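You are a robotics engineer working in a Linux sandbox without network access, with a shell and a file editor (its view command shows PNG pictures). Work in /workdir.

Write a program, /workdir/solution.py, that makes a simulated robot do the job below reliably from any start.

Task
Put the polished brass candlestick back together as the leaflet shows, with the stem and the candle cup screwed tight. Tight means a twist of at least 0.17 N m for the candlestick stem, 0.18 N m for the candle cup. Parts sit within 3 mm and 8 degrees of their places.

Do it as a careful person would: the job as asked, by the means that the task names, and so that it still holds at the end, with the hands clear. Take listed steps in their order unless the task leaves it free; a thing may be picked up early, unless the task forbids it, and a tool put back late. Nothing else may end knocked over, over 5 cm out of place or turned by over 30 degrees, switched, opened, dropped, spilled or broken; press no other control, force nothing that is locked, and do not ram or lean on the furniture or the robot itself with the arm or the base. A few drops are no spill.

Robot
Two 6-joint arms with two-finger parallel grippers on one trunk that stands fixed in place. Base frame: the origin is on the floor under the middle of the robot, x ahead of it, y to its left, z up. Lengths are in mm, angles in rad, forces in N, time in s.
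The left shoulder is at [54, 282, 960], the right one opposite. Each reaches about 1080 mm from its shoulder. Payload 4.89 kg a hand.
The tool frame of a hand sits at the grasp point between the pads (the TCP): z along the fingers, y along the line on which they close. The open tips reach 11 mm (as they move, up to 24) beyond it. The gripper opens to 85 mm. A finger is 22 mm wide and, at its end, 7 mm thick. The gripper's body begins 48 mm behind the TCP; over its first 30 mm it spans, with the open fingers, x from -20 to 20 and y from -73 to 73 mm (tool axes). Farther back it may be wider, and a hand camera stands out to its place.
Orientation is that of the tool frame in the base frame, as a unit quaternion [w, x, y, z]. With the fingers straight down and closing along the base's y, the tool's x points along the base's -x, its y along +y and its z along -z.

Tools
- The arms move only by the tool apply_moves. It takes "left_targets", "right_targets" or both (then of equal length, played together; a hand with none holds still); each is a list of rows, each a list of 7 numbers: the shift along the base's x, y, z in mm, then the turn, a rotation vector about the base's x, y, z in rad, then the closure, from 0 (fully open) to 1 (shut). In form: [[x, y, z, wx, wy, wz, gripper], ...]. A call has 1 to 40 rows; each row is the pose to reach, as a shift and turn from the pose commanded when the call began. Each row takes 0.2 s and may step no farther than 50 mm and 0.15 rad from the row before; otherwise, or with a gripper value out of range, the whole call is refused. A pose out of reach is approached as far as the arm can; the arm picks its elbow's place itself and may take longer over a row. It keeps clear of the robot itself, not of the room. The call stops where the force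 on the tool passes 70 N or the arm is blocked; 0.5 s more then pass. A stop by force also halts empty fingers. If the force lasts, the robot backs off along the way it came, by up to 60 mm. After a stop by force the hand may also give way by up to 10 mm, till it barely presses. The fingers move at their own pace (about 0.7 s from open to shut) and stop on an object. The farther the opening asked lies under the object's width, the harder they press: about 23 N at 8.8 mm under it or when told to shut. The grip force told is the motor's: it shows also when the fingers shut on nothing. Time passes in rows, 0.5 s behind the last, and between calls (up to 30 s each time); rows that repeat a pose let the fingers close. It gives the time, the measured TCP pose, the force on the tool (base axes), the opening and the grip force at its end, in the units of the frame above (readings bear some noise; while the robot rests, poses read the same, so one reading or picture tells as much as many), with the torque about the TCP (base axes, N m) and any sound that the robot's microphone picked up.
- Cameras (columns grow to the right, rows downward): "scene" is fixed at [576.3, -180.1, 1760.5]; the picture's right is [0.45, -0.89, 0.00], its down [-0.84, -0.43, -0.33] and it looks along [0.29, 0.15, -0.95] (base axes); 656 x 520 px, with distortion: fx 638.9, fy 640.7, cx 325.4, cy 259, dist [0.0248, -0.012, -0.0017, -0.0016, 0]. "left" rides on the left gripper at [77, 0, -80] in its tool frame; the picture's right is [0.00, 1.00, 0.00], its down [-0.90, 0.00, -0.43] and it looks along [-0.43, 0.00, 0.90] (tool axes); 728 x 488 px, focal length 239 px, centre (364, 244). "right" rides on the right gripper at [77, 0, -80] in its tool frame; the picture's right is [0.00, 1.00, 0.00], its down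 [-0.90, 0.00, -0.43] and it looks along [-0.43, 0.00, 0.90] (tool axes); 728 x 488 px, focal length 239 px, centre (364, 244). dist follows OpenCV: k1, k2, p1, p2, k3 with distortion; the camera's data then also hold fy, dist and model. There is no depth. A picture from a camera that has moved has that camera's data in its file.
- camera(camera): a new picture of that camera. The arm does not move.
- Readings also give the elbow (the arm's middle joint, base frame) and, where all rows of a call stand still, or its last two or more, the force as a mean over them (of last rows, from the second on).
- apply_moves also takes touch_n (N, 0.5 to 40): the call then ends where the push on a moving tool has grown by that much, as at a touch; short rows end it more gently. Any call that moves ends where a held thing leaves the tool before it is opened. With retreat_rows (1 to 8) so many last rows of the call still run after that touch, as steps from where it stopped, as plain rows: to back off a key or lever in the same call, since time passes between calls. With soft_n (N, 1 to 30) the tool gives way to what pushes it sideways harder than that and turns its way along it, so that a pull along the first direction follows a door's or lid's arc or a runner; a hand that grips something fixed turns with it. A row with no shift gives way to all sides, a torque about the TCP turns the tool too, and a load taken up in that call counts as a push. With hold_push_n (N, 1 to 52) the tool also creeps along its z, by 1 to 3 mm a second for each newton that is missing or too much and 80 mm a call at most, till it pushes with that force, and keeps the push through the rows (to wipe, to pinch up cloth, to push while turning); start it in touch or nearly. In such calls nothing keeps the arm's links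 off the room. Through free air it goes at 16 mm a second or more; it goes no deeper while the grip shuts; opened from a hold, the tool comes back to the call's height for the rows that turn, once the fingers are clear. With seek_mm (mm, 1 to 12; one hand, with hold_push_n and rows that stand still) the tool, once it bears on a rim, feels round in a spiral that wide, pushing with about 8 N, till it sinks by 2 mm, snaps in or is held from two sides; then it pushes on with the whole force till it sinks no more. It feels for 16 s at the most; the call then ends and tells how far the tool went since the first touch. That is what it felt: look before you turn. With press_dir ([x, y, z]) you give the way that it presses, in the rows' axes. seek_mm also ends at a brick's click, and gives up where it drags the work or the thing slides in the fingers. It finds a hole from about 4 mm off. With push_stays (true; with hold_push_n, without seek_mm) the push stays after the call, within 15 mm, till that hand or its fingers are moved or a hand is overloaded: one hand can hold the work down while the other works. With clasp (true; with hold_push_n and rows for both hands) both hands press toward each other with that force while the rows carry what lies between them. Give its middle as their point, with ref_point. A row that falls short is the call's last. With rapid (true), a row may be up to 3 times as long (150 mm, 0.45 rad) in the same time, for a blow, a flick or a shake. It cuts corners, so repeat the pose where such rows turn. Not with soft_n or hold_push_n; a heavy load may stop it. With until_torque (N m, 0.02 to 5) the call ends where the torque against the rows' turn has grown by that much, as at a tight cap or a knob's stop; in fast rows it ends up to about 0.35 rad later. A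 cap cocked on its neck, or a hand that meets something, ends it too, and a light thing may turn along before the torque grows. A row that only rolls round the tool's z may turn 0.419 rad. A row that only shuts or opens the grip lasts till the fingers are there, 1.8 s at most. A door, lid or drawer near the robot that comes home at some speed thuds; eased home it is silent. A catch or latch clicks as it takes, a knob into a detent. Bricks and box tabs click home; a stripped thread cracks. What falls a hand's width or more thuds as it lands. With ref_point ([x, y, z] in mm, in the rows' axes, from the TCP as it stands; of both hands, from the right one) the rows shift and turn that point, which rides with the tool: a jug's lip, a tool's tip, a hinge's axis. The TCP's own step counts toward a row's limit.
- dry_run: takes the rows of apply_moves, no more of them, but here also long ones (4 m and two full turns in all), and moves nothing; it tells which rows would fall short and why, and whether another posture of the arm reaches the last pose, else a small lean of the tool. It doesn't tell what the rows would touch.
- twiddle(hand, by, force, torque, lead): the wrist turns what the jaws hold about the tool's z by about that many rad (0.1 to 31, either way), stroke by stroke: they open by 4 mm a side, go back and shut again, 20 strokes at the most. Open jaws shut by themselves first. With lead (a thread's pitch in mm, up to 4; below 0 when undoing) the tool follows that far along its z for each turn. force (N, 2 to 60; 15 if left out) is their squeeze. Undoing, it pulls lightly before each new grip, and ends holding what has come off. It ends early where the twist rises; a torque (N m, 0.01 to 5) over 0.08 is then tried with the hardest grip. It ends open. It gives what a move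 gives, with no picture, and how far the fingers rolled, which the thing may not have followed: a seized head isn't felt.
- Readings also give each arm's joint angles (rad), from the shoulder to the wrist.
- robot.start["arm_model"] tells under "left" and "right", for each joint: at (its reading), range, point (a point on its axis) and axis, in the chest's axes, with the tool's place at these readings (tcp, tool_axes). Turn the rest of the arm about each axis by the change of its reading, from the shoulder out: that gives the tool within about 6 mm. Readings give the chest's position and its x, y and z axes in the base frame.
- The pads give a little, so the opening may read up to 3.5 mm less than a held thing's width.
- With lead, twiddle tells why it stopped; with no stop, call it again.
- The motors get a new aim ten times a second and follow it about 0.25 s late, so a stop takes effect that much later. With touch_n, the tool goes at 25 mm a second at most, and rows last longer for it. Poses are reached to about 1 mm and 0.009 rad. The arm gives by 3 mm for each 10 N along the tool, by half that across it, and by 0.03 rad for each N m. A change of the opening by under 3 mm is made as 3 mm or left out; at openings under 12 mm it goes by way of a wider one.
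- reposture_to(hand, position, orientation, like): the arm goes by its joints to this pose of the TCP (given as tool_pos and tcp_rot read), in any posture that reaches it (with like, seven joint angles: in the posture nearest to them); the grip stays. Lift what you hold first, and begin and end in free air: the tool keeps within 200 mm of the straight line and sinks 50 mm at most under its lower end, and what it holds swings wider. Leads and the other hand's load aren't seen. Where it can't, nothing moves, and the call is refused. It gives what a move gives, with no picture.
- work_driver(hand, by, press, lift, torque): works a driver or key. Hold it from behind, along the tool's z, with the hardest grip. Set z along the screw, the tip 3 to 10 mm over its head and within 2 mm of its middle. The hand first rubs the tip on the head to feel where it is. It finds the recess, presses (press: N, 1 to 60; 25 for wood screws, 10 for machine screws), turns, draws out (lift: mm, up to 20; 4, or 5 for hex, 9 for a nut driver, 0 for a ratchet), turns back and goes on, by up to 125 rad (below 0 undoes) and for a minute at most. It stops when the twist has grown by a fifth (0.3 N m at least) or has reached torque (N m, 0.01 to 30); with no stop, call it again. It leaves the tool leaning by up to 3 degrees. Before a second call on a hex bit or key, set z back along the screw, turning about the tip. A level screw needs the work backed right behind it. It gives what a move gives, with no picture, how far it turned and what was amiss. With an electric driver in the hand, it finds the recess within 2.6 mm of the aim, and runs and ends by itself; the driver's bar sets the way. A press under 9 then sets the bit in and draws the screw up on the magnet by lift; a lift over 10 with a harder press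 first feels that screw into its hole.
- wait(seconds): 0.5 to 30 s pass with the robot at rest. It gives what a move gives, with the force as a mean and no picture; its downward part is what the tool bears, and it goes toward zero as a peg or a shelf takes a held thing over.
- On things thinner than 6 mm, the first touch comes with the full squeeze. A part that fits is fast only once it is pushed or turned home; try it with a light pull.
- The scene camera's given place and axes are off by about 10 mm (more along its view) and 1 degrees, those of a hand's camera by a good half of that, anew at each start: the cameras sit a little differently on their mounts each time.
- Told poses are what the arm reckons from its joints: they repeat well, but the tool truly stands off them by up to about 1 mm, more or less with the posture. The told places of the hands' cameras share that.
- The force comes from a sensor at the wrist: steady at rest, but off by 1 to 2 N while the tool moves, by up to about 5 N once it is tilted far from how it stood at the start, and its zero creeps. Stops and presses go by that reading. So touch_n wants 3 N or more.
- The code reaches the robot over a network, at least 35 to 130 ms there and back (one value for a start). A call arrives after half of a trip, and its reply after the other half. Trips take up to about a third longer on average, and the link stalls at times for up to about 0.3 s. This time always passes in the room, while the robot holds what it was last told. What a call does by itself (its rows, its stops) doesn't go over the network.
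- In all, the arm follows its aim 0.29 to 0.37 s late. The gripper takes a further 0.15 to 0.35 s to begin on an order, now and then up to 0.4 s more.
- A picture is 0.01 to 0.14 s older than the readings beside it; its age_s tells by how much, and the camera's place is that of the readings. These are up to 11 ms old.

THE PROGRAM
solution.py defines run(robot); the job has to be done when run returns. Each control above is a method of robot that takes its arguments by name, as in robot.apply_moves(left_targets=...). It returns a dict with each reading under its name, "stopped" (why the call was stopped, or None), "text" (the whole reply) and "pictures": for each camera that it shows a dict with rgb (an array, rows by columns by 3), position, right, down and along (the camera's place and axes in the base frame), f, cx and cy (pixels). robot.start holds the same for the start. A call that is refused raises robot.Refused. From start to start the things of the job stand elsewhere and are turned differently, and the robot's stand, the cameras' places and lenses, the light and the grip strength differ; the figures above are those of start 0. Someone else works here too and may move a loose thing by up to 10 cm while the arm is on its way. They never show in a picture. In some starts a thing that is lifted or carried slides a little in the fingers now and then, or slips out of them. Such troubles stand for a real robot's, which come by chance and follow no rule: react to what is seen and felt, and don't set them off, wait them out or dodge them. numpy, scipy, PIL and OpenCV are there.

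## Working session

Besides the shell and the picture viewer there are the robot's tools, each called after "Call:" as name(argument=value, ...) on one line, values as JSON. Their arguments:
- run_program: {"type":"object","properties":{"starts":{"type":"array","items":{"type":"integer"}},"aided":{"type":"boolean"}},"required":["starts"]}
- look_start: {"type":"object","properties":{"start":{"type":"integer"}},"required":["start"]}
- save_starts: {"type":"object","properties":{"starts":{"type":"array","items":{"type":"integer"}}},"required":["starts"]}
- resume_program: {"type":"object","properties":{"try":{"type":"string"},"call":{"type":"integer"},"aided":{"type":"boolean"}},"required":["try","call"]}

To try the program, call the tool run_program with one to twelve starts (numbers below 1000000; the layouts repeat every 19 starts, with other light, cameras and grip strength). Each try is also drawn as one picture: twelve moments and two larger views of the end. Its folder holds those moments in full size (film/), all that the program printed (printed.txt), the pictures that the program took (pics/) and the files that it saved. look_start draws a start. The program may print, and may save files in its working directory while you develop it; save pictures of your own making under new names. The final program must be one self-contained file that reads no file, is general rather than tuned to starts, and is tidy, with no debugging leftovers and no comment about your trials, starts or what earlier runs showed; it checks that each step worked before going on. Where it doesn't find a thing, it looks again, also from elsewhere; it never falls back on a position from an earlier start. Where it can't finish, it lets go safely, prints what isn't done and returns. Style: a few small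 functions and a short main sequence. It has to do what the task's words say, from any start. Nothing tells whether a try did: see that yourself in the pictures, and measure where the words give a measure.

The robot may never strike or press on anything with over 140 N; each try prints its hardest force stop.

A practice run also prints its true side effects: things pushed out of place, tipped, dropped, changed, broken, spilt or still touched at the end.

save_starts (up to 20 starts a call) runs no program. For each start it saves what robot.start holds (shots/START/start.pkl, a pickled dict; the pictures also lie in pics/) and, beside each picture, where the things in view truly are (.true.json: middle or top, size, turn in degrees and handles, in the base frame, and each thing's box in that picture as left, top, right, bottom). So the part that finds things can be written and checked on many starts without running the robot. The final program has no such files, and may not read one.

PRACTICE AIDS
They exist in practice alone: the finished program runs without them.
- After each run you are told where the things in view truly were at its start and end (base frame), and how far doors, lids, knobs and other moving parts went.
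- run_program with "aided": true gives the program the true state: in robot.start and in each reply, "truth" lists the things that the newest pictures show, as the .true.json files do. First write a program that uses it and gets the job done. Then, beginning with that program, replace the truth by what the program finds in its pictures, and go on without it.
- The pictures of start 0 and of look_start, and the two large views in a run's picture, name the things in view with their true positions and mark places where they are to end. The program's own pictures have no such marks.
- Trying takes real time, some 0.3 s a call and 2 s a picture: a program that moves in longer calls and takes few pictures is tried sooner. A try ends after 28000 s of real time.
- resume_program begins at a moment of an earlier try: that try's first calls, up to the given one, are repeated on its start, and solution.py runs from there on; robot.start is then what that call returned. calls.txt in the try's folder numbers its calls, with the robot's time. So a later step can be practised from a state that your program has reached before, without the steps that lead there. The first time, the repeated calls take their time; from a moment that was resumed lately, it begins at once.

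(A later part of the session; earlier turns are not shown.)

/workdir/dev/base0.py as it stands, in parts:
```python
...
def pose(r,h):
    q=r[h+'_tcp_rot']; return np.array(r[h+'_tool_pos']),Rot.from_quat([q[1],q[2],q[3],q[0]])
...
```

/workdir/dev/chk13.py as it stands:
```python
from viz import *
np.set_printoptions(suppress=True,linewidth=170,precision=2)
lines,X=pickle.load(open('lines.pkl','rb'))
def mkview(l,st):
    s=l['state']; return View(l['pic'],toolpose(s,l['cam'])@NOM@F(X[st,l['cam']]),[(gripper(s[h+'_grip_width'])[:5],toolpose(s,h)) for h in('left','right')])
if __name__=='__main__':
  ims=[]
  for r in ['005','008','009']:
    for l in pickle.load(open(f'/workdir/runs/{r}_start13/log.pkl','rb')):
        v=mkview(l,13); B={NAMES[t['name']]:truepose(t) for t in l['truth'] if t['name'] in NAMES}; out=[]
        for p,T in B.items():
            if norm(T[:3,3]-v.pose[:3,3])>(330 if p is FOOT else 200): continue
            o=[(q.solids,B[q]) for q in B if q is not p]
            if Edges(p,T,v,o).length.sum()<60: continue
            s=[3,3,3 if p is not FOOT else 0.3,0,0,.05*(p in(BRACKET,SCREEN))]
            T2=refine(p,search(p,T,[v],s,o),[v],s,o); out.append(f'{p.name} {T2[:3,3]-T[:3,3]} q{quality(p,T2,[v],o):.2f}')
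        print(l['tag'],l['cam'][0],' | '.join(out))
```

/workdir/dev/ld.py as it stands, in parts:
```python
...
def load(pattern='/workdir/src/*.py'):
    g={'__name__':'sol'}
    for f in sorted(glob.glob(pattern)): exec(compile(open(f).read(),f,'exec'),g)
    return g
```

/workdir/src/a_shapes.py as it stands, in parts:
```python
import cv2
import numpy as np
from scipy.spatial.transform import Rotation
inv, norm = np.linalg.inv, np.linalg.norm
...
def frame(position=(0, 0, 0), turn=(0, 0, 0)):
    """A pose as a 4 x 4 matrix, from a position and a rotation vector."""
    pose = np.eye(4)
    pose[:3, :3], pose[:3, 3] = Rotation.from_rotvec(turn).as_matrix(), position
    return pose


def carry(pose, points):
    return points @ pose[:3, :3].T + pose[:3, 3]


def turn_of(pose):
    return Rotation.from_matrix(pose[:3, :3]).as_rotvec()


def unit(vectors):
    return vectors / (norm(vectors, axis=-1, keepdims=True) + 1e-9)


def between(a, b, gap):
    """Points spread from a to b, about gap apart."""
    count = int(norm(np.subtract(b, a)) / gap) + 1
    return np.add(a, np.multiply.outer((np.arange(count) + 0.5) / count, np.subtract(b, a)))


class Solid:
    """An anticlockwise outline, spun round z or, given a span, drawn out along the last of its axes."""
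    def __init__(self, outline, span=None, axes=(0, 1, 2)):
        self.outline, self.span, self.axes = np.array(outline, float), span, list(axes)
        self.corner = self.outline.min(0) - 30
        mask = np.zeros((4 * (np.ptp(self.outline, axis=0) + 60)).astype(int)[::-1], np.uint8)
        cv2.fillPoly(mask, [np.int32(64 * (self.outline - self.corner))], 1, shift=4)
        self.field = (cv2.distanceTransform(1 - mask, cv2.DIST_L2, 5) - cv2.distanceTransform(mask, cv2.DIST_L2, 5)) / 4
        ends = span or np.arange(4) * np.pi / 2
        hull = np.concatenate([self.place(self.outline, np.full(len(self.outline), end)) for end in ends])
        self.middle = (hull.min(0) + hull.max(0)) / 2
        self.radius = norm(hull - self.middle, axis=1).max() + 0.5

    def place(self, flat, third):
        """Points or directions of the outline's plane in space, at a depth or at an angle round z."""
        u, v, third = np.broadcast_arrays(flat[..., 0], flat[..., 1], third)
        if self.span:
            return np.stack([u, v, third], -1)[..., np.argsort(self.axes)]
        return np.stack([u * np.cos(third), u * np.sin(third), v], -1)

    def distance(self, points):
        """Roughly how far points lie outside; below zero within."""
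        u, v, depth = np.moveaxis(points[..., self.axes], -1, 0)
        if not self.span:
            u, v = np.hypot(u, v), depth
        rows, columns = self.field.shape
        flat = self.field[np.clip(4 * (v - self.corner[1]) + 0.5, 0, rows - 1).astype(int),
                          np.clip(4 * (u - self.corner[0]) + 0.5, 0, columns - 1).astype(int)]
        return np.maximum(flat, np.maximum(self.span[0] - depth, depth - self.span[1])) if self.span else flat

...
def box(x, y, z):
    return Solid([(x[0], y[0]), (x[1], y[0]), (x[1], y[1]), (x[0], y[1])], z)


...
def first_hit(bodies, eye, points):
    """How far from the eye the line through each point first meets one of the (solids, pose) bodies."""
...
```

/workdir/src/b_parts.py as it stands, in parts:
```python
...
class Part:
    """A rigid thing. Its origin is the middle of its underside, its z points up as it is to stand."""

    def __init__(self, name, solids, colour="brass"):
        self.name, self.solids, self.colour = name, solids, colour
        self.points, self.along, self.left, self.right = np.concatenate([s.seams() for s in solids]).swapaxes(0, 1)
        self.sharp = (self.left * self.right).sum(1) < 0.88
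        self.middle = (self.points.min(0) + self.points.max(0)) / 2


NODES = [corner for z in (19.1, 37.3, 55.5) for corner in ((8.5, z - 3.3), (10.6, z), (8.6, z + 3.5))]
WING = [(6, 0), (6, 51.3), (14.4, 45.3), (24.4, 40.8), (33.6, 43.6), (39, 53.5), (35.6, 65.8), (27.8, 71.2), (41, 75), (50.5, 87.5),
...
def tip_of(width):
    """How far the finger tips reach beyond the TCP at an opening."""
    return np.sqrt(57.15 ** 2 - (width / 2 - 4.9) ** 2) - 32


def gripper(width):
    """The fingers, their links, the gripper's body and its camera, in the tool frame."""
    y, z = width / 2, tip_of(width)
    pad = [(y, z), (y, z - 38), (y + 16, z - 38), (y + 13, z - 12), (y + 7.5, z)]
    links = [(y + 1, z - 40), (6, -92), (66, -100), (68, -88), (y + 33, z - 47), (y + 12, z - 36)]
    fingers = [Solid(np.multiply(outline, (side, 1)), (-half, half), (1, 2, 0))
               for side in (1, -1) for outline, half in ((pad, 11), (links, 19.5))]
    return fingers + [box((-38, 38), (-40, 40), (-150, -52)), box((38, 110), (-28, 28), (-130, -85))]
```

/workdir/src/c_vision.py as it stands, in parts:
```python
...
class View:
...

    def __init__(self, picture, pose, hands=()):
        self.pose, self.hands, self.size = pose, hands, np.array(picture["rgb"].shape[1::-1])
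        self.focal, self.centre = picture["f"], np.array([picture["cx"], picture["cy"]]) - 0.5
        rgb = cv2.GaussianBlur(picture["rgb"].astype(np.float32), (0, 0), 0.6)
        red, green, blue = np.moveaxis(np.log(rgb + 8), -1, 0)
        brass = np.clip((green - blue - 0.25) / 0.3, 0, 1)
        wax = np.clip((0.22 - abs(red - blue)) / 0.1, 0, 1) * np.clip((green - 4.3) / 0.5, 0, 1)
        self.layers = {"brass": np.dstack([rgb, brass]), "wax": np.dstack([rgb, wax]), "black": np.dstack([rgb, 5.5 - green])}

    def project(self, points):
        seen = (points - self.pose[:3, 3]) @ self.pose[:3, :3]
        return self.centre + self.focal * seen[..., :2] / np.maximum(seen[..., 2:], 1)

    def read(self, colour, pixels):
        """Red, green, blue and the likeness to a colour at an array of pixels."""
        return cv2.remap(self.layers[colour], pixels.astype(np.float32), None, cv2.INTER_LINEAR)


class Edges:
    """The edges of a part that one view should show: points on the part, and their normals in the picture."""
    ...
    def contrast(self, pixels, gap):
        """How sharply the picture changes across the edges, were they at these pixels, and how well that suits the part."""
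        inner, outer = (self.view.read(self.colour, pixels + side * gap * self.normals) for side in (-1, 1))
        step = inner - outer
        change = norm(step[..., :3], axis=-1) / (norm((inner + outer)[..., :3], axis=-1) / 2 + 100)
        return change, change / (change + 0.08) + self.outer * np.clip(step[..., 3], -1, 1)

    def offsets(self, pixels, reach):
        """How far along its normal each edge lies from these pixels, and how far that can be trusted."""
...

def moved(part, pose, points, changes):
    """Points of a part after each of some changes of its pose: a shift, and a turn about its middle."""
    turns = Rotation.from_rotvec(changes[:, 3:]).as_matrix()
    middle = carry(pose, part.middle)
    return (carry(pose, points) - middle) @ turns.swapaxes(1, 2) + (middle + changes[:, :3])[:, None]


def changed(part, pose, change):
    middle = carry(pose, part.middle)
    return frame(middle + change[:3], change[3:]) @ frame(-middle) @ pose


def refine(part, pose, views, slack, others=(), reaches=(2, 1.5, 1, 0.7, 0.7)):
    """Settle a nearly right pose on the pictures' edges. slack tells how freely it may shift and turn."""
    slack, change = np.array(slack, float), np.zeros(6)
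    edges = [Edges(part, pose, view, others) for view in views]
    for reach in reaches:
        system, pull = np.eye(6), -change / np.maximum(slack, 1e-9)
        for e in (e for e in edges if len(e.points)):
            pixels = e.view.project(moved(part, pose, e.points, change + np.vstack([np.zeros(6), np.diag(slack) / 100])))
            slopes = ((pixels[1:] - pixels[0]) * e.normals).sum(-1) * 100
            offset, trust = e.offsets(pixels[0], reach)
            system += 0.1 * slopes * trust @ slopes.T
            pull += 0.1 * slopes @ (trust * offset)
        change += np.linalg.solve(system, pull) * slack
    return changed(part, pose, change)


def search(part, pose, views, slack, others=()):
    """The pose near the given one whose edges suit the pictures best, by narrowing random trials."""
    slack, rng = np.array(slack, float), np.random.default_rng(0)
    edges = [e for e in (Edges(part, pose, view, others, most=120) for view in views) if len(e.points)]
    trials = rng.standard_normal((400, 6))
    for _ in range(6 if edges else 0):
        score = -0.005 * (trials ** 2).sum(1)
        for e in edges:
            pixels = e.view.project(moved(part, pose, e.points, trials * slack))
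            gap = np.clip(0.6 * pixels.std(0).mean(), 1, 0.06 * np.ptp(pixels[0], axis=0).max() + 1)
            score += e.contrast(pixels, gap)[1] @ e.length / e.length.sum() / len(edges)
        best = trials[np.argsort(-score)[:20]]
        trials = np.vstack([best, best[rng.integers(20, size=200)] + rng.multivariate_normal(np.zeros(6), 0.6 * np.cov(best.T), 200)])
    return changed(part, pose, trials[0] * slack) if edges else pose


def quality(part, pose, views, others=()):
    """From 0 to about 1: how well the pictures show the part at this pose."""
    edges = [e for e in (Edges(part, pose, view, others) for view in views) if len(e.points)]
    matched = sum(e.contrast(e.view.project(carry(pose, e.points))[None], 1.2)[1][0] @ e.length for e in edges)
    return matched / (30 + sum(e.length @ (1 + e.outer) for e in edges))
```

```bash
cd /workdir/dev; cat > col.py <<'E'
from chk13 import *
import json
def med(v,rgb,P):
    uv=v.project(P); ok=(abs(uv-v.centre)<v.size/2-4).all(1)&np.isinf(first_hit(v.hands,v.pose[:3,3],P))
    if ok.sum()<5: return np.full(3,np.nan)
    return np.median(rgb[uv[ok,1].round().astype(int),uv[ok,0].round().astype(int)],0)
def ch(c):
    r,g,b=np.log(c+8); return '%3.0f %5.2f %5.2f'%(c[1],r-g,g-b)
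def row(v,rgb,TR):
    a=np.linspace(0,6.28,60); ring=np.c_[np.cos(a),np.sin(a),0*a]
    c=lambda n,z: np.r_[TR[n]['centre'][:2],z]
    out=[med(v,rgb,c('candlestick foot',740)+90*ring),med(v,rgb,c('second candlestick board',748)+100*ring),med(v,rgb,c('first candlestick board',748)+100*ring),
      np.mean(np.concatenate([rgb[455:485,130:300].reshape(-1,3),rgb[455:485,430:600].reshape(-1,3)]),0)*0+np.median(np.concatenate([rgb[455:485,130:300].reshape(-1,3),rgb[455:485,430:600].reshape(-1,3)]),0),
      med(v,rgb,c('candlestick foot',757)+36*ring),med(v,rgb,c('altar candle',800)+ring[:,[2,1,0]]*[0,2,25]),np.median(rgb[rgb[...,1]>np.percentile(rgb[...,1],70)],0)]
    return ' | '.join(ch(o) for o in out)
print('      table           light             dark              gripper           foot              candle          bright')
for i in range(19):
    s=pickle.load(open(f'/workdir/shots/{i}/start.pkl','rb')); TR={}
    for c in ['left','right','scene']:
        for t in json.load(open(f'/workdir/shots/{i}/pics/000_{c}.true.json'))['things']: TR[t['name']]=t
    for h in('left','right'):
        v=mkview(dict(state=s,cam=h,pic=s['pictures'][h]),i)
        if len(TR)>9: print('%2d'%i,h[0],row(v,cv2.GaussianBlur(s['pictures'][h]['rgb'].astype(np.float32),(0,0),1),TR))
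    if i==13: T13=TR
for l in pickle.load(open(f'/workdir/runs/008_start13/log.pkl','rb')):
    print('13',l['cam'][0],row(mkview(l,13),cv2.GaussianBlur(l['pic']['rgb'].astype(np.float32),(0,0),1),T13))
E
python col.py
```

```text
      table           light             dark              gripper           foot              candle          bright
 0 l 168  0.06  0.16 | 192  0.02  0.07 |  81  0.13  0.11 |  32  0.05  0.02 | 160  0.10  0.49 | 152  0.01  0.04 | 170  0.06  0.16
 0 r 180  0.09  0.19 | 210  0.03  0.07 |  90  0.14  0.10 |  71  0.03  0.07 | 150  0.15  0.51 | nan   nan   nan | 184  0.09  0.17
 1 l 198  0.03  0.14 | 234 -0.01  0.04 |  86  0.10  0.07 |  41  0.00 -0.02 | 181  0.09  0.43 | 139 -0.03  0.01 | 200  0.02  0.12
 1 r 164  0.09  0.19 | 193  0.03  0.06 |  69  0.12  0.09 |  36  0.03 -0.01 | 145  0.13  0.52 | 165  0.02  0.05 | 181  0.06  0.12
 2 l 179 -0.16  0.06 | 216 -0.21 -0.05 |  81 -0.11 -0.00 |  35 -0.19 -0.11 | 139 -0.08  0.38 | 157 -0.22 -0.08 | 186 -0.16  0.05
 2 r 194  0.03  0.15 | 226 -0.02  0.03 |  86  0.11  0.09 |  38  0.02 -0.02 | 148  0.12  0.43 | nan   nan   nan | 196  0.04  0.13
 3 l 170  0.12  0.19 | 196  0.07  0.08 |  83  0.19  0.12 |  37  0.09  0.01 | nan   nan   nan | 146  0.07  0.06 | 170  0.12  0.18
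 3 r 163  0.09  0.19 | 192  0.03  0.07 |  78  0.15  0.10 |  30  0.06  0.01 | 134  0.13  0.53 | 145  0.03  0.07 | 166  0.09  0.17
 4 l 165  0.04  0.10 | nan   nan   nan |  76  0.10  0.03 |  39  0.06  0.00 | 145  0.09  0.41 | nan   nan   nan | 164  0.04  0.10
 4 r 190  0.09  0.18 | 214  0.03  0.06 |  86  0.16  0.12 |  40  0.03 -0.00 | 171  0.14  0.50 | 172  0.03  0.05 | 192  0.08  0.16
 5 l 159  0.09  0.17 | 191  0.03  0.07 |  75  0.15  0.09 |  30  0.06 -0.01 | 135  0.16  0.50 | 137  0.03  0.04 | 169  0.08  0.16
 5 r 140  0.06  0.20 | 169 -0.01  0.07 |  66  0.10  0.10 |  28  0.01  0.03 | 119  0.11  0.54 | 139 -0.00  0.05 | 153  0.04  0.15
 6 l 155  0.11  0.24 | 191  0.05  0.12 |  69  0.15  0.15 |  32  0.07  0.07 | 127  0.19  0.61 | 138  0.03  0.10 | 169  0.10  0.22
 6 r 122  0.07  0.20 | 159  0.00  0.08 |  52  0.10  0.08 |  25  0.01  0.00 |  96  0.12  0.52 | 121 -0.00  0.05 | 148  0.03  0.10
 7 l 193  0.03  0.15 | 226 -0.02  0.03 |  91  0.09  0.10 |  36 -0.00 -0.04 | 182  0.06  0.45 | 153 -0.01  0.02 | 190  0.04  0.14
 7 r 174  0.09  0.22 | 207  0.03  0.09 |  80  0.15  0.14 |  34  0.05  0.01 | 133  0.15  0.48 | 137  0.04  0.09 | 176  0.09  0.20
 8 l 178 -0.06  0.08 | 211 -0.12 -0.02 |  85 -0.01  0.02 |  32 -0.12 -0.08 | 170 -0.04  0.41 | 143 -0.11 -0.03 | 182 -0.07  0.08
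 8 r 138  0.07  0.18 | 171 -0.01  0.04 |  66  0.11  0.07 |  49 -0.01  0.00 | 119  0.09  0.51 | 129 -0.00  0.03 | 151  0.04  0.14
 9 l 171  0.10  0.19 | 203  0.04  0.07 |  80  0.16  0.10 |  30  0.07  0.02 | 141  0.15  0.52 | 150  0.03  0.05 | 175  0.09  0.17
 9 r 175  0.06  0.18 | 211  0.01  0.06 |  83  0.14  0.11 |  32  0.05  0.02 | nan   nan   nan | nan   nan   nan | 182  0.07  0.16
10 l 182  0.09  0.15 | 218  0.04  0.05 |  77  0.13  0.08 |  34  0.07  0.02 | 155  0.14  0.49 | 129  0.03  0.03 | 184  0.09  0.15
10 r 137  0.16  0.22 | 168  0.09  0.11 |  53  0.20  0.13 |  29  0.11  0.05 | 115  0.20  0.57 | 126  0.09  0.09 | 156  0.13  0.17
11 l 184  0.14  0.19 | 219  0.08  0.08 |  88  0.20  0.14 |  38  0.12  0.03 | 196  0.14  0.44 | 142  0.09  0.06 | 192  0.13  0.17
11 r 154  0.08  0.17 | 181  0.00  0.05 |  72  0.13  0.07 |  36  0.03 -0.04 | 156  0.08  0.48 | 147  0.01  0.03 | 170  0.05  0.12
12 l 209  0.07  0.17 | 243  0.02  0.07 |  95  0.13  0.08 |  41  0.09  0.05 | 162  0.16  0.48 | nan   nan   nan | 213  0.07  0.15
12 r 188  0.05  0.15 | 216 -0.00  0.04 |  82  0.11  0.06 |  36  0.02 -0.03 | 149  0.13  0.51 | nan   nan   nan | 188  0.06  0.13
13 l 177  0.08  0.18 | 215  0.02  0.06 |  87  0.15  0.12 |  37  0.06  0.01 | 157  0.15  0.51 | 155  0.01  0.03 | 187  0.07  0.15
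13 r 144  0.07  0.20 | 177  0.01  0.09 |  65  0.12  0.09 |  98  0.15  0.29 | 110  0.13  0.50 | 123  0.02  0.07 | 169  0.02  0.08
14 l 176  0.04  0.13 | 205 -0.01  0.03 |  79  0.10  0.12 |  32  0.03 -0.01 | 171  0.07  0.43 | 124 -0.01  0.03 | 180  0.03  0.13
14 r 167  0.07  0.20 | 191  0.02  0.07 |  72  0.12  0.10 |  31  0.07  0.06 | 137  0.11  0.52 | 151  0.02  0.06 | 173  0.06  0.16
15 l 172  0.06  0.15 | 203  0.00  0.06 |  75  0.12  0.08 |  30  0.05  0.01 | 163  0.10  0.47 | 150 -0.00  0.03 | 178  0.05  0.15
15 r 184  0.07  0.15 | 216  0.01  0.03 |  92  0.13  0.08 |  41  0.03 -0.05 | 179  0.08  0.44 | 169  0.01  0.02 | 194  0.06  0.12
16 l 207  0.06  0.17 | 239  0.01  0.07 |  93  0.12  0.09 |  40  0.04  0.01 | 207  0.09  0.44 | 182  0.00  0.04 | 211  0.06  0.16
16 r 169  0.06  0.17 | 202 -0.01  0.05 |  71  0.12  0.09 |  33  0.02  0.01 | 168  0.07  0.47 | 143 -0.00  0.04 | 179  0.04  0.14
17 l 155  0.10  0.19 | 182  0.04  0.08 |  67  0.16  0.12 |  31  0.13  0.09 | 151  0.15  0.47 | 113  0.04  0.06 | 163  0.09  0.18
17 r 165  0.07  0.20 | 193  0.01  0.07 |  69  0.14  0.11 |  39  0.08  0.10 | 143  0.12  0.54 | nan   nan   nan | 171  0.07  0.17
18 l 168  0.05  0.15 | 200  0.00  0.05 |  76  0.10  0.09 |  35  0.01 -0.03 | 151  0.10  0.49 | 143 -0.01  0.03 | 169  0.05  0.13
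18 r 174  0.05  0.17 | 198  0.00  0.05 |  83  0.11  0.08 |  39 -0.02 -0.05 | 170  0.08  0.48 | 161  0.01  0.03 | 179  0.05  0.12
13 l 172  0.09  0.19 | 207  0.03  0.07 |  85  0.13  0.08 |  35  0.05  0.01 | 151  0.13  0.52 | 139  0.05  0.09 | 197  0.05  0.10
13 r 163  0.06  0.17 | 188  0.00  0.07 |  69  0.10  0.07 |  30  0.06  0.05 | 141  0.10  0.48 | 141  0.01  0.05 | 181  0.02  0.08
13 r 163  0.06  0.17 | 188  0.00  0.07 |  71  0.10  0.07 |  30  0.05  0.05 | 133  0.12  0.45 | 153  0.00  0.05 | 182  0.02  0.08
13 r 159  0.07  0.19 | 189 -0.00  0.06 |  68  0.11  0.05 |  35  0.03  0.02 | 149  0.11  0.53 | 124  0.03  0.09 | 183  0.02  0.06
13 l 178  0.08  0.16 | 213  0.03  0.07 | nan   nan   nan |  39  0.08  0.09 | 129  0.15  0.53 | nan   nan   nan | 186  0.03 -0.01
13 l 190  0.09  0.16 | 236  0.03  0.06 | nan   nan   nan |  45  0.07  0.08 | 142  0.15  0.54 | nan   nan   nan | 207  0.03 -0.00
13 r 164  0.07  0.18 | 197  0.00  0.06 |  71  0.10  0.08 |  36  0.03  0.03 | 152  0.09  0.52 | 128  0.02  0.07 | 191  0.01  0.05
13 l 178  0.09  0.18 | nan   nan   nan |  86  0.14  0.10 |  36  0.07  0.02 | 150  0.15  0.44 | nan   nan   nan | 188  0.07  0.17
13 l 188  0.10  0.18 | nan   nan   nan |  90  0.14  0.16 |  38  0.08  0.03 | 161  0.14  0.45 | nan   nan   nan | 198  0.07  0.16
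13 l 159  0.09  0.19 | 207  0.03  0.08 |  90  0.12  0.08 |  37  0.03  0.01 | 136  0.15  0.52 | 142  0.05  0.08 | 197  0.05  0.11
13 r 142  0.07  0.18 | nan   nan   nan |  88  0.08  0.07 |  36  0.06  0.14 | 105  0.15  0.52 | 104  0.13  0.18 | 173 -0.01  0.00
13 r 156  0.07  0.17 | nan   nan   nan |  98  0.09  0.09 |  41  0.06  0.14 | 117  0.15  0.52 | 109  0.15  0.48 | 192 -0.01  0.00
13 l 158  0.10  0.18 | 209  0.03  0.07 |  91  0.12  0.07 |  38  0.05  0.02 | 127  0.14  0.53 | 144  0.05  0.09 | 196  0.05  0.09
13 r 157  0.07  0.18 | 189  0.01  0.07 | nan   nan   nan |  36  0.03  0.04 | 123  0.15  0.51 | nan   nan   nan | 188  0.01  0.06
13 r 155  0.06  0.18 | 187  0.01  0.07 | nan   nan   nan |  34  0.04  0.07 | 118  0.17  0.47 | nan   nan   nan | 187  0.01  0.06
13 r 132  0.07  0.19 | 169 -0.00  0.07 |  59  0.10  0.06 |  29  0.04  0.05 | 130  0.10  0.52 | 113  0.02  0.08 | 165  0.01  0.05
13 l 189  0.08  0.17 | 226  0.03  0.07 | nan   nan   nan |  43  0.07  0.09 | 137  0.15  0.54 | nan   nan   nan | 199  0.03 -0.01
13 l 180  0.08  0.18 | 215  0.03  0.07 | nan   nan   nan |  40  0.07  0.09 | 129  0.15  0.54 | nan   nan   nan | 189  0.03 -0.01
13 r 153  0.05  0.14 | 192  0.00  0.06 |  65  0.08  0.05 |  35  0.03  0.07 | 129  0.11  0.55 | nan   nan   nan | 174  0.04  0.13
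```

```bash
cd /workdir/dev; cat > tr.py <<'E'
import json,numpy as np
def truth(i):
    TR={}
    for c in ['left','right','scene']:
        for t in json.load(open(f'/workdir/shots/{i%19}/pics/000_{c}.true.json'))['things']: TR[t['name']]=t
    return TR
if __name__=='__main__':
  for i in range(19):
    T=truth(i); l=T['candlestick leaflet']; y=np.radians(l['yaw']); ex=np.array([np.cos(y),np.sin(y)]); ey=np.array([-ex[1],ex[0]])
    rel={n.split()[-1]:((np.array(t['centre'][:2])-l['centre'][:2])@np.c_[ex,ey]) for n,t in T.items() if 'board' not in n and t is not l}
    d={n:np.hypot(max(abs(r[0])-210,0),-r[1]-l['size'][1]/2) for n,r in rel.items()}
    print(i,l['centre'],l['size'],l['yaw'],[(n,int(d[n])) for n in sorted(d,key=d.get)[:3]],'foot',int(d['foot']))
E
python tr.py; ls ../runs/010_start1/film | head -20
```

```text
00_0s.png
01_11s.png
02_22s.png
03_28s.png
04_41s.png
05_54s.png
06_65s.png
07_78s.png
08_89s.png
09_96s.png
10_108s.png
11_121s.pngTraceback (most recent call last):
  File "/workdir/dev/tr.py", line 9, in <module>
    T=truth(i); l=T['candlestick leaflet']; y=np.radians(l['yaw']); ex=np.array([np.cos(y),np.sin(y)]); ey=np.array([-ex[1],ex[0]])
                  ~^^^^^^^^^^^^^^^^^^^^^^^
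KeyError: 'candlestick leaflet'
```

View /workdir/runs/009_start13/film.png

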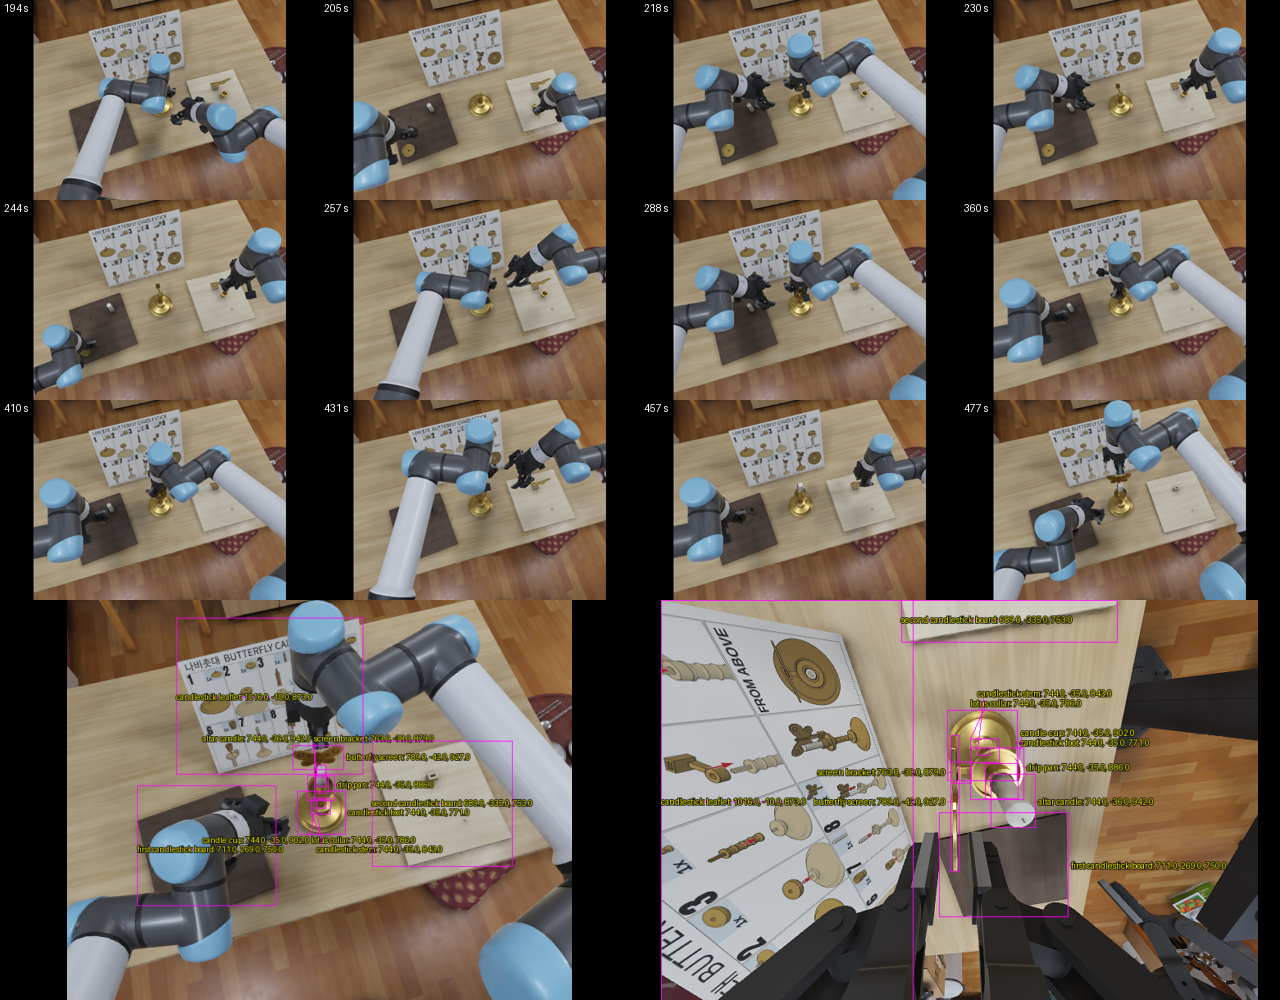

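```bash
cd /workdir/dev; sed -i "s/T=truth(i); l=T\['candlestick leaflet'\];/T=truth(i); l=T.get('candlestick leaflet')\n    if not l: continue\n   /" tr.py; python tr.py
```

```text
(no output)
```

```bash
cd /workdir/dev; python - <<'E'
import pickle,glob,numpy as np
from tr import truth
for f in sorted(glob.glob('../runs/*/log.pkl'))+sorted(glob.glob('../runs/010*/pics/000_scene.json'))[:1]:
    if f.endswith('json'): print(open(f).read()[:300]); continue
    L=pickle.load(open(f,'rb'))
    try:
        l=[t for x in L for t in (x['truth'] or []) if 'leaflet' in t['name']][0]; print(f,l)
    except Exception as e: print(f,e)
E
ls ../runs/010_start1; tail -c 1500 ../runs/010_start1/printed.txt
```

```text
../runs/003_start0/log.pkl tuple indices must be integers or slices, not str
../runs/004_start12/log.pkl {'name': 'candlestick leaflet', 'centre': [1073.0, -199.0, 873.0], 'size': [420.0, 193.0, 265.0], 'yaw': -86.0, 'tilt': 0, 'foot_top_z': [740.0, 1005.0]}
../runs/005_start13/log.pkl {'name': 'candlestick leaflet', 'centre': [1016.0, -10.0, 873.0], 'size': [420.0, 193.0, 265.0], 'yaw': -88.0, 'tilt': 0, 'foot_top_z': [740.0, 1005.0]}
../runs/006_start13/log.pkl {'name': 'candlestick leaflet', 'centre': [1016.0, -10.0, 873.0], 'size': [420.0, 193.0, 265.0], 'yaw': -88.0, 'tilt': 0, 'foot_top_z': [740.0, 1005.0]}
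../runs/008_start13/log.pkl {'name': 'candlestick leaflet', 'centre': [1016.0, -10.0, 873.0], 'size': [420.0, 193.0, 265.0], 'yaw': -88.0, 'tilt': 0, 'foot_top_z': [740.0, 1005.0]}
../runs/009_start13/log.pkl {'name': 'candlestick leaflet', 'centre': [1016.0, -10.0, 873.0], 'size': [420.0, 193.0, 265.0], 'yaw': -88.0, 'tilt': 0, 'foot_top_z': [740.0, 1005.0]}
{"position": [448.4, 225.7, 1752.6], "right": [-0.6445, -0.7646, 0.0], "down": [-0.7331, 0.618, -0.2838], "along": [0.217, -0.1829, -0.9589], "f": 578.5, "cx": 325.4, "cy": 259.0, "fy": 580.1, "dist": [0.0248, -0.012, -0.0017, -0.0016, 0], "model": "radial", "age_s": 0.043}
calls.txt
film
film.png
pics
printed.txt
solution.py
skip near collar
stem [(0, (([0, 0, -14], 0), 23.0, 35.2)), (1, (([0, 0, -43], 1), 23.8, 34.6)), (8, (([-1, -1, -41], 0), 23.0, 35.0))] 24.2
skip near bracket
pan [(0, (([-1, 0, -17], 0), 57.7, 35.3))] 55.5
cup [(0, (([0, 0, -21], 1), 30.4, 34.9))] 85.4
altar [(0, (([0, 0, -28], 0), 19.9, 34.3))] 113.5
```

```bash
cd /workdir; python - <<'E'
s=open('src/a_shapes.py').read()
s=s.replace("import cv2\n","from functools import lru_cache\n\nimport cv2\n")
s=s.replace('''def carry(pose, points):''','''def downward(position, yaw=0, lean=0):
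    """A tool pose with the fingers down. At yaw 0 the camera is on the robot's side and a lean points the tips away."""
    return frame(position, (0, 0, np.radians(yaw))) @ frame(turn=(0, np.radians(180 - lean), 0))


def raised(pose, height):
    return frame((0, 0, height)) @ pose


def carry(pose, points):''')
s=s.replace('''        hull = np.concatenate([self.place(self.outline, np.full(len(self.outline), end)) for end in ends])
        self.middle = (hull.min(0) + hull.max(0)) / 2
        self.radius = norm(hull - self.middle, axis=1).max() + 0.5
''','''        self.corners = np.concatenate([self.place(self.outline, end) for end in ends])
        self.middle = (self.corners.min(0) + self.corners.max(0)) / 2
        self.radius = norm(self.corners - self.middle, axis=1).max() + 0.5
''').replace("self.corner =","self.origin =").replace("self.corner)","self.origin)").replace("self.corner[","self.origin[")
open('src/a_shapes.py','w').write(s)

s=open('src/b_parts.py').read()
s=s.replace('''    def __init__(self, name, solids, colour="brass"):
        self.name, self.solids, self.colour = name, solids, colour
        self.points, self.along, self.left, self.right = np.concatenate([s.seams() for s in solids]).swapaxes(0, 1)
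''','''    def __init__(self, name, solids, colour="brass", seams=()):
        self.name, self.solids, self.colour = name, solids, colour
        self.points, self.along, self.left, self.right = np.concatenate([*seams, *(s.seams() for s in solids)]).swapaxes(0, 1)
''')
a=s.index('def gripper')
s=s[:a]+'''@lru_cache(100)
def gripper(width):
    """The fingers, their links, the gripper's body and, last, its camera, in the tool frame."""
    y, z = width / 2, tip_of(width)
    pad = [(y, z), (y, z - 38), (y + 14, z - 38), (y + 13, z - 19), (y + 7, z)]
    links = [(y, z - 44), (6, -90), (52 + y / 2.3, -96), (y + 31, z - 53), (y + 24, z - 46), (y + 8, z - 39)]
    body = [(-38, -150), (38, -150), (38, -72), (14, -49), (-14, -49), (-38, -72)]
    fingers = [Solid(np.multiply(outline, (side, 1)), (-half, half), (1, 2, 0))
               for side in (1, -1) for outline, half in ((pad, 11), (links, 19))]
    return [*fingers, Solid(body, (-38, 38), (0, 2, 1)), box((38, 110), (-28, 28), (-130, -70))]


def open_hand():
    """The straight stretches of the open gripper's outline, as its own camera sees it."""
    lines = np.array([
        [(-10.56, 42.66, -24), (-10.49, 42.67, 6)], [(-5.8, 42.73, 10.76), (6.1, 42.74, 10.78)],
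        [(9.59, 43.74, 9.14), (9.92, 48, 8.96)], [(11.39, 48.73, 5), (11.26, 48.84, 0)],
        [(7.34, 55.53, -10), (7.56, 55.5, -21)], [(7.46, 62.2, -32.12), (7.58, 66.79, -33.89)],
        [(12.34, 73.25, -43.1), (12.38, 71.25, -58.75)], [(17.59, 35.87, -59.67), (17.77, 31.29, -64.99)],
        [(10.69, 7, -48.85), (10.86, 12, -48.86)]])
    seams = []
    for a, b in [*lines, *lines[:, ::-1] * (1, -1, 1)]:
        points = between(a, b, 0.5)
        sight = unit(MOUNT[:3, 3] - points)
        outward = np.cross(sight, unit(b - a))
        seams.append(np.stack(np.broadcast_arrays(points, unit(b - a), outward + sight, outward - sight), 1))
    return Part("gripper", [], "black", seams)
'''
s=s.replace("NODES = [","MOUNT = np.array([[0, -0.90259, -0.4305, 77], [1, 0, 0, 0], [0, -0.4305, 0.90259, -80], [0, 0, 0, 1]])\nNODES = [")
open('src/b_parts.py','w').write(s)

s=open('src/c_vision.py').read()
a=s.index("    def __init__(self, picture"); b=s.index("    def project")
s=s[:a]+'''    def __init__(self, picture, pose, gains, hands=()):
        self.pose, self.hands, self.size = pose, hands, np.array(picture["rgb"].shape[1::-1])
        self.focal, self.centre = picture["f"], np.array([picture["cx"], picture["cy"]]) - 0.5
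        rgb = cv2.GaussianBlur(picture["rgb"] * np.float32(gains), (0, 0), 0.6)
        red, green, blue = np.moveaxis(np.log(rgb + 8), -1, 0)
        bright = np.clip((green - 4.4) / 0.4, 0, 1)
        likeness = {"brass": np.clip((green - blue - 0.18) / 0.2, 0, 1),
                    "wax": np.clip((0.16 - abs(red - blue)) / 0.1, 0, 1) * bright,
                    "wood": np.clip((0.08 - abs(green - blue - 0.145)) / 0.04, 0, 1) * bright,
                    "black": 5.5 - green}
        self.layers = {colour: np.dstack([rgb, layer]) for colour, layer in likeness.items()}

'''+s[b:]
s=s.replace('''def moved(part''','''def freedom(shift, turn=(0, 0, 0), pose=np.eye(4)):
    """How far a pose may be off along and about the axes of another, in mm and degrees, as six directions of change."""
    return np.diag([*shift, *np.radians(turn)]) @ np.kron(np.eye(2), pose[:3, :3].T)


def moved(part''')
a=s.index("def refine"); 
s=s[:a]+'''def search(part, pose, views, slack, others=()):
    """The pose near the given one whose edges suit the pictures best, by narrowing random trials."""
    rng = np.random.default_rng(0)
    edges = [e for e in (Edges(part, pose, view, others, most=120) for view in views) if len(e.points)]
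    trials = np.vstack([np.zeros(6), rng.standard_normal((400, 6))])
    for _ in range(6):
        score = -0.005 * (trials ** 2).sum(1)
        for e in edges:
            pixels = e.view.project(moved(part, pose, e.points, trials @ slack))
            gap = np.clip(0.6 * pixels.std(0).mean(), 1, 0.06 * np.ptp(pixels[0], axis=0).max() + 1)
            score += e.contrast(pixels, gap)[1] @ e.length / (e.length.sum() + 30) / len(edges)
        best = trials[np.argsort(-score)[:20]]
        trials = np.vstack([best, best[rng.integers(20, size=200)] + rng.multivariate_normal(np.zeros(6), 0.6 * np.cov(best.T), 200)])
    return changed(part, pose, trials[0] @ slack)


def refine(part, pose, views, slack, others=(), reaches=(2, 1.5, 1, 0.7, 0.7)):
    """Settle a nearly right pose on the pictures' edges, by least squares."""
    change = np.zeros(6)
    edges = [e for e in (Edges(part, pose, view, others) for view in views) if len(e.points)]
    for reach in reaches:
        system, pull = np.eye(6), -change
        for e in edges:
            pixels = e.view.project(moved(part, pose, e.points, (change + np.eye(7, 6, -1) / 100) @ slack))
            slopes = ((pixels[1:] - pixels[0]) * e.normals).sum(-1) * 100
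            offset, trust = e.offsets(pixels[0], reach)
            system += 0.1 * slopes * trust @ slopes.T
            pull += 0.1 * slopes @ (trust * offset)
        change += np.linalg.solve(system, pull)
    return changed(part, pose, change @ slack)


def quality(part, pose, views, others=()):
    """From 0 to about 1: how well the pictures show the part at this pose."""
    edges = [e for e in (Edges(part, pose, view, others) for view in views) if len(e.points)]
    matched = sum(e.contrast(e.view.project(carry(pose, e.points))[None], 1.2)[1][0] @ e.length for e in edges)
    return matched / (30 + sum(e.length @ (1 + e.outer) for e in edges))


def track(part, guesses, views, slack, others=()):
    """The best fit that any of the guesses leads to, and its quality."""
    poses = [refine(part, search(part, guess, views, slack, others), views, slack, others) for guess in guesses]
    return max(((pose, quality(part, pose, views, others)) for pose in poses), key=lambda fit: fit[1])
'''
open('src/c_vision.py','w').write(s)
E
cat > dev/shim.py <<'E'


# ---- development shim: records every call and reply
import pickle as _pickle
_run = run
class _Spy:
    def __init__(s, robot):
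        s._r = robot; s.Refused = robot.Refused; s.start = robot.start; s._log = [('start', {}, s._slim(robot.start))]
    def _slim(s, r):
        r = dict(r)
        if r.get('pictures'): r['pictures'] = {c: dict(p, rgb=cv2.imencode('.png', p['rgb'])[1].tobytes()) for c, p in r['pictures'].items() if c != 'scene'}
        return r
    def __getattr__(s, name):
        def call(**kw):
            r = getattr(s._r, name)(**kw); s._log.append((name, kw, s._slim(r))); return r
        return call
def run(robot):
    spy = _Spy(robot)
    try: _run(spy)
    finally: _pickle.dump(spy._log, open('log.pkl', 'wb'))
E
cat > tmp/collect.py <<'E'

def run(robot):
    r=robot.start
    def pose(h):
        q=r[h+'_tcp_rot']; return frame(r[h+'_tool_pos'],Rotation.from_quat([*q[1:],q[0]]).as_rotvec())
    for x,y,z,yaw,lean in [(690,380,1000,0,5),(700,150,1000,0,5),(620,280,980,0,20)]:
        rows={}
        for h,s in(('left',1),('right',-1)):
            a=pose(h); b=downward((x,s*y,z),s*yaw,lean); d=np.r_[b[:3,3]-a[:3,3],turn_of(b@inv(a))]
            rows[h+'_targets']=[[*map(float,d*min(i,9)/9),0.0] for i in range(1,12)]
        r=robot.apply_moves(**rows)
        for h in('left','right'): robot.camera(camera=h)
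E
cat src/a_shapes.py tmp/collect.py dev/shim.py > solution.py; python -c "import solution"
```

```text
(no output)
```

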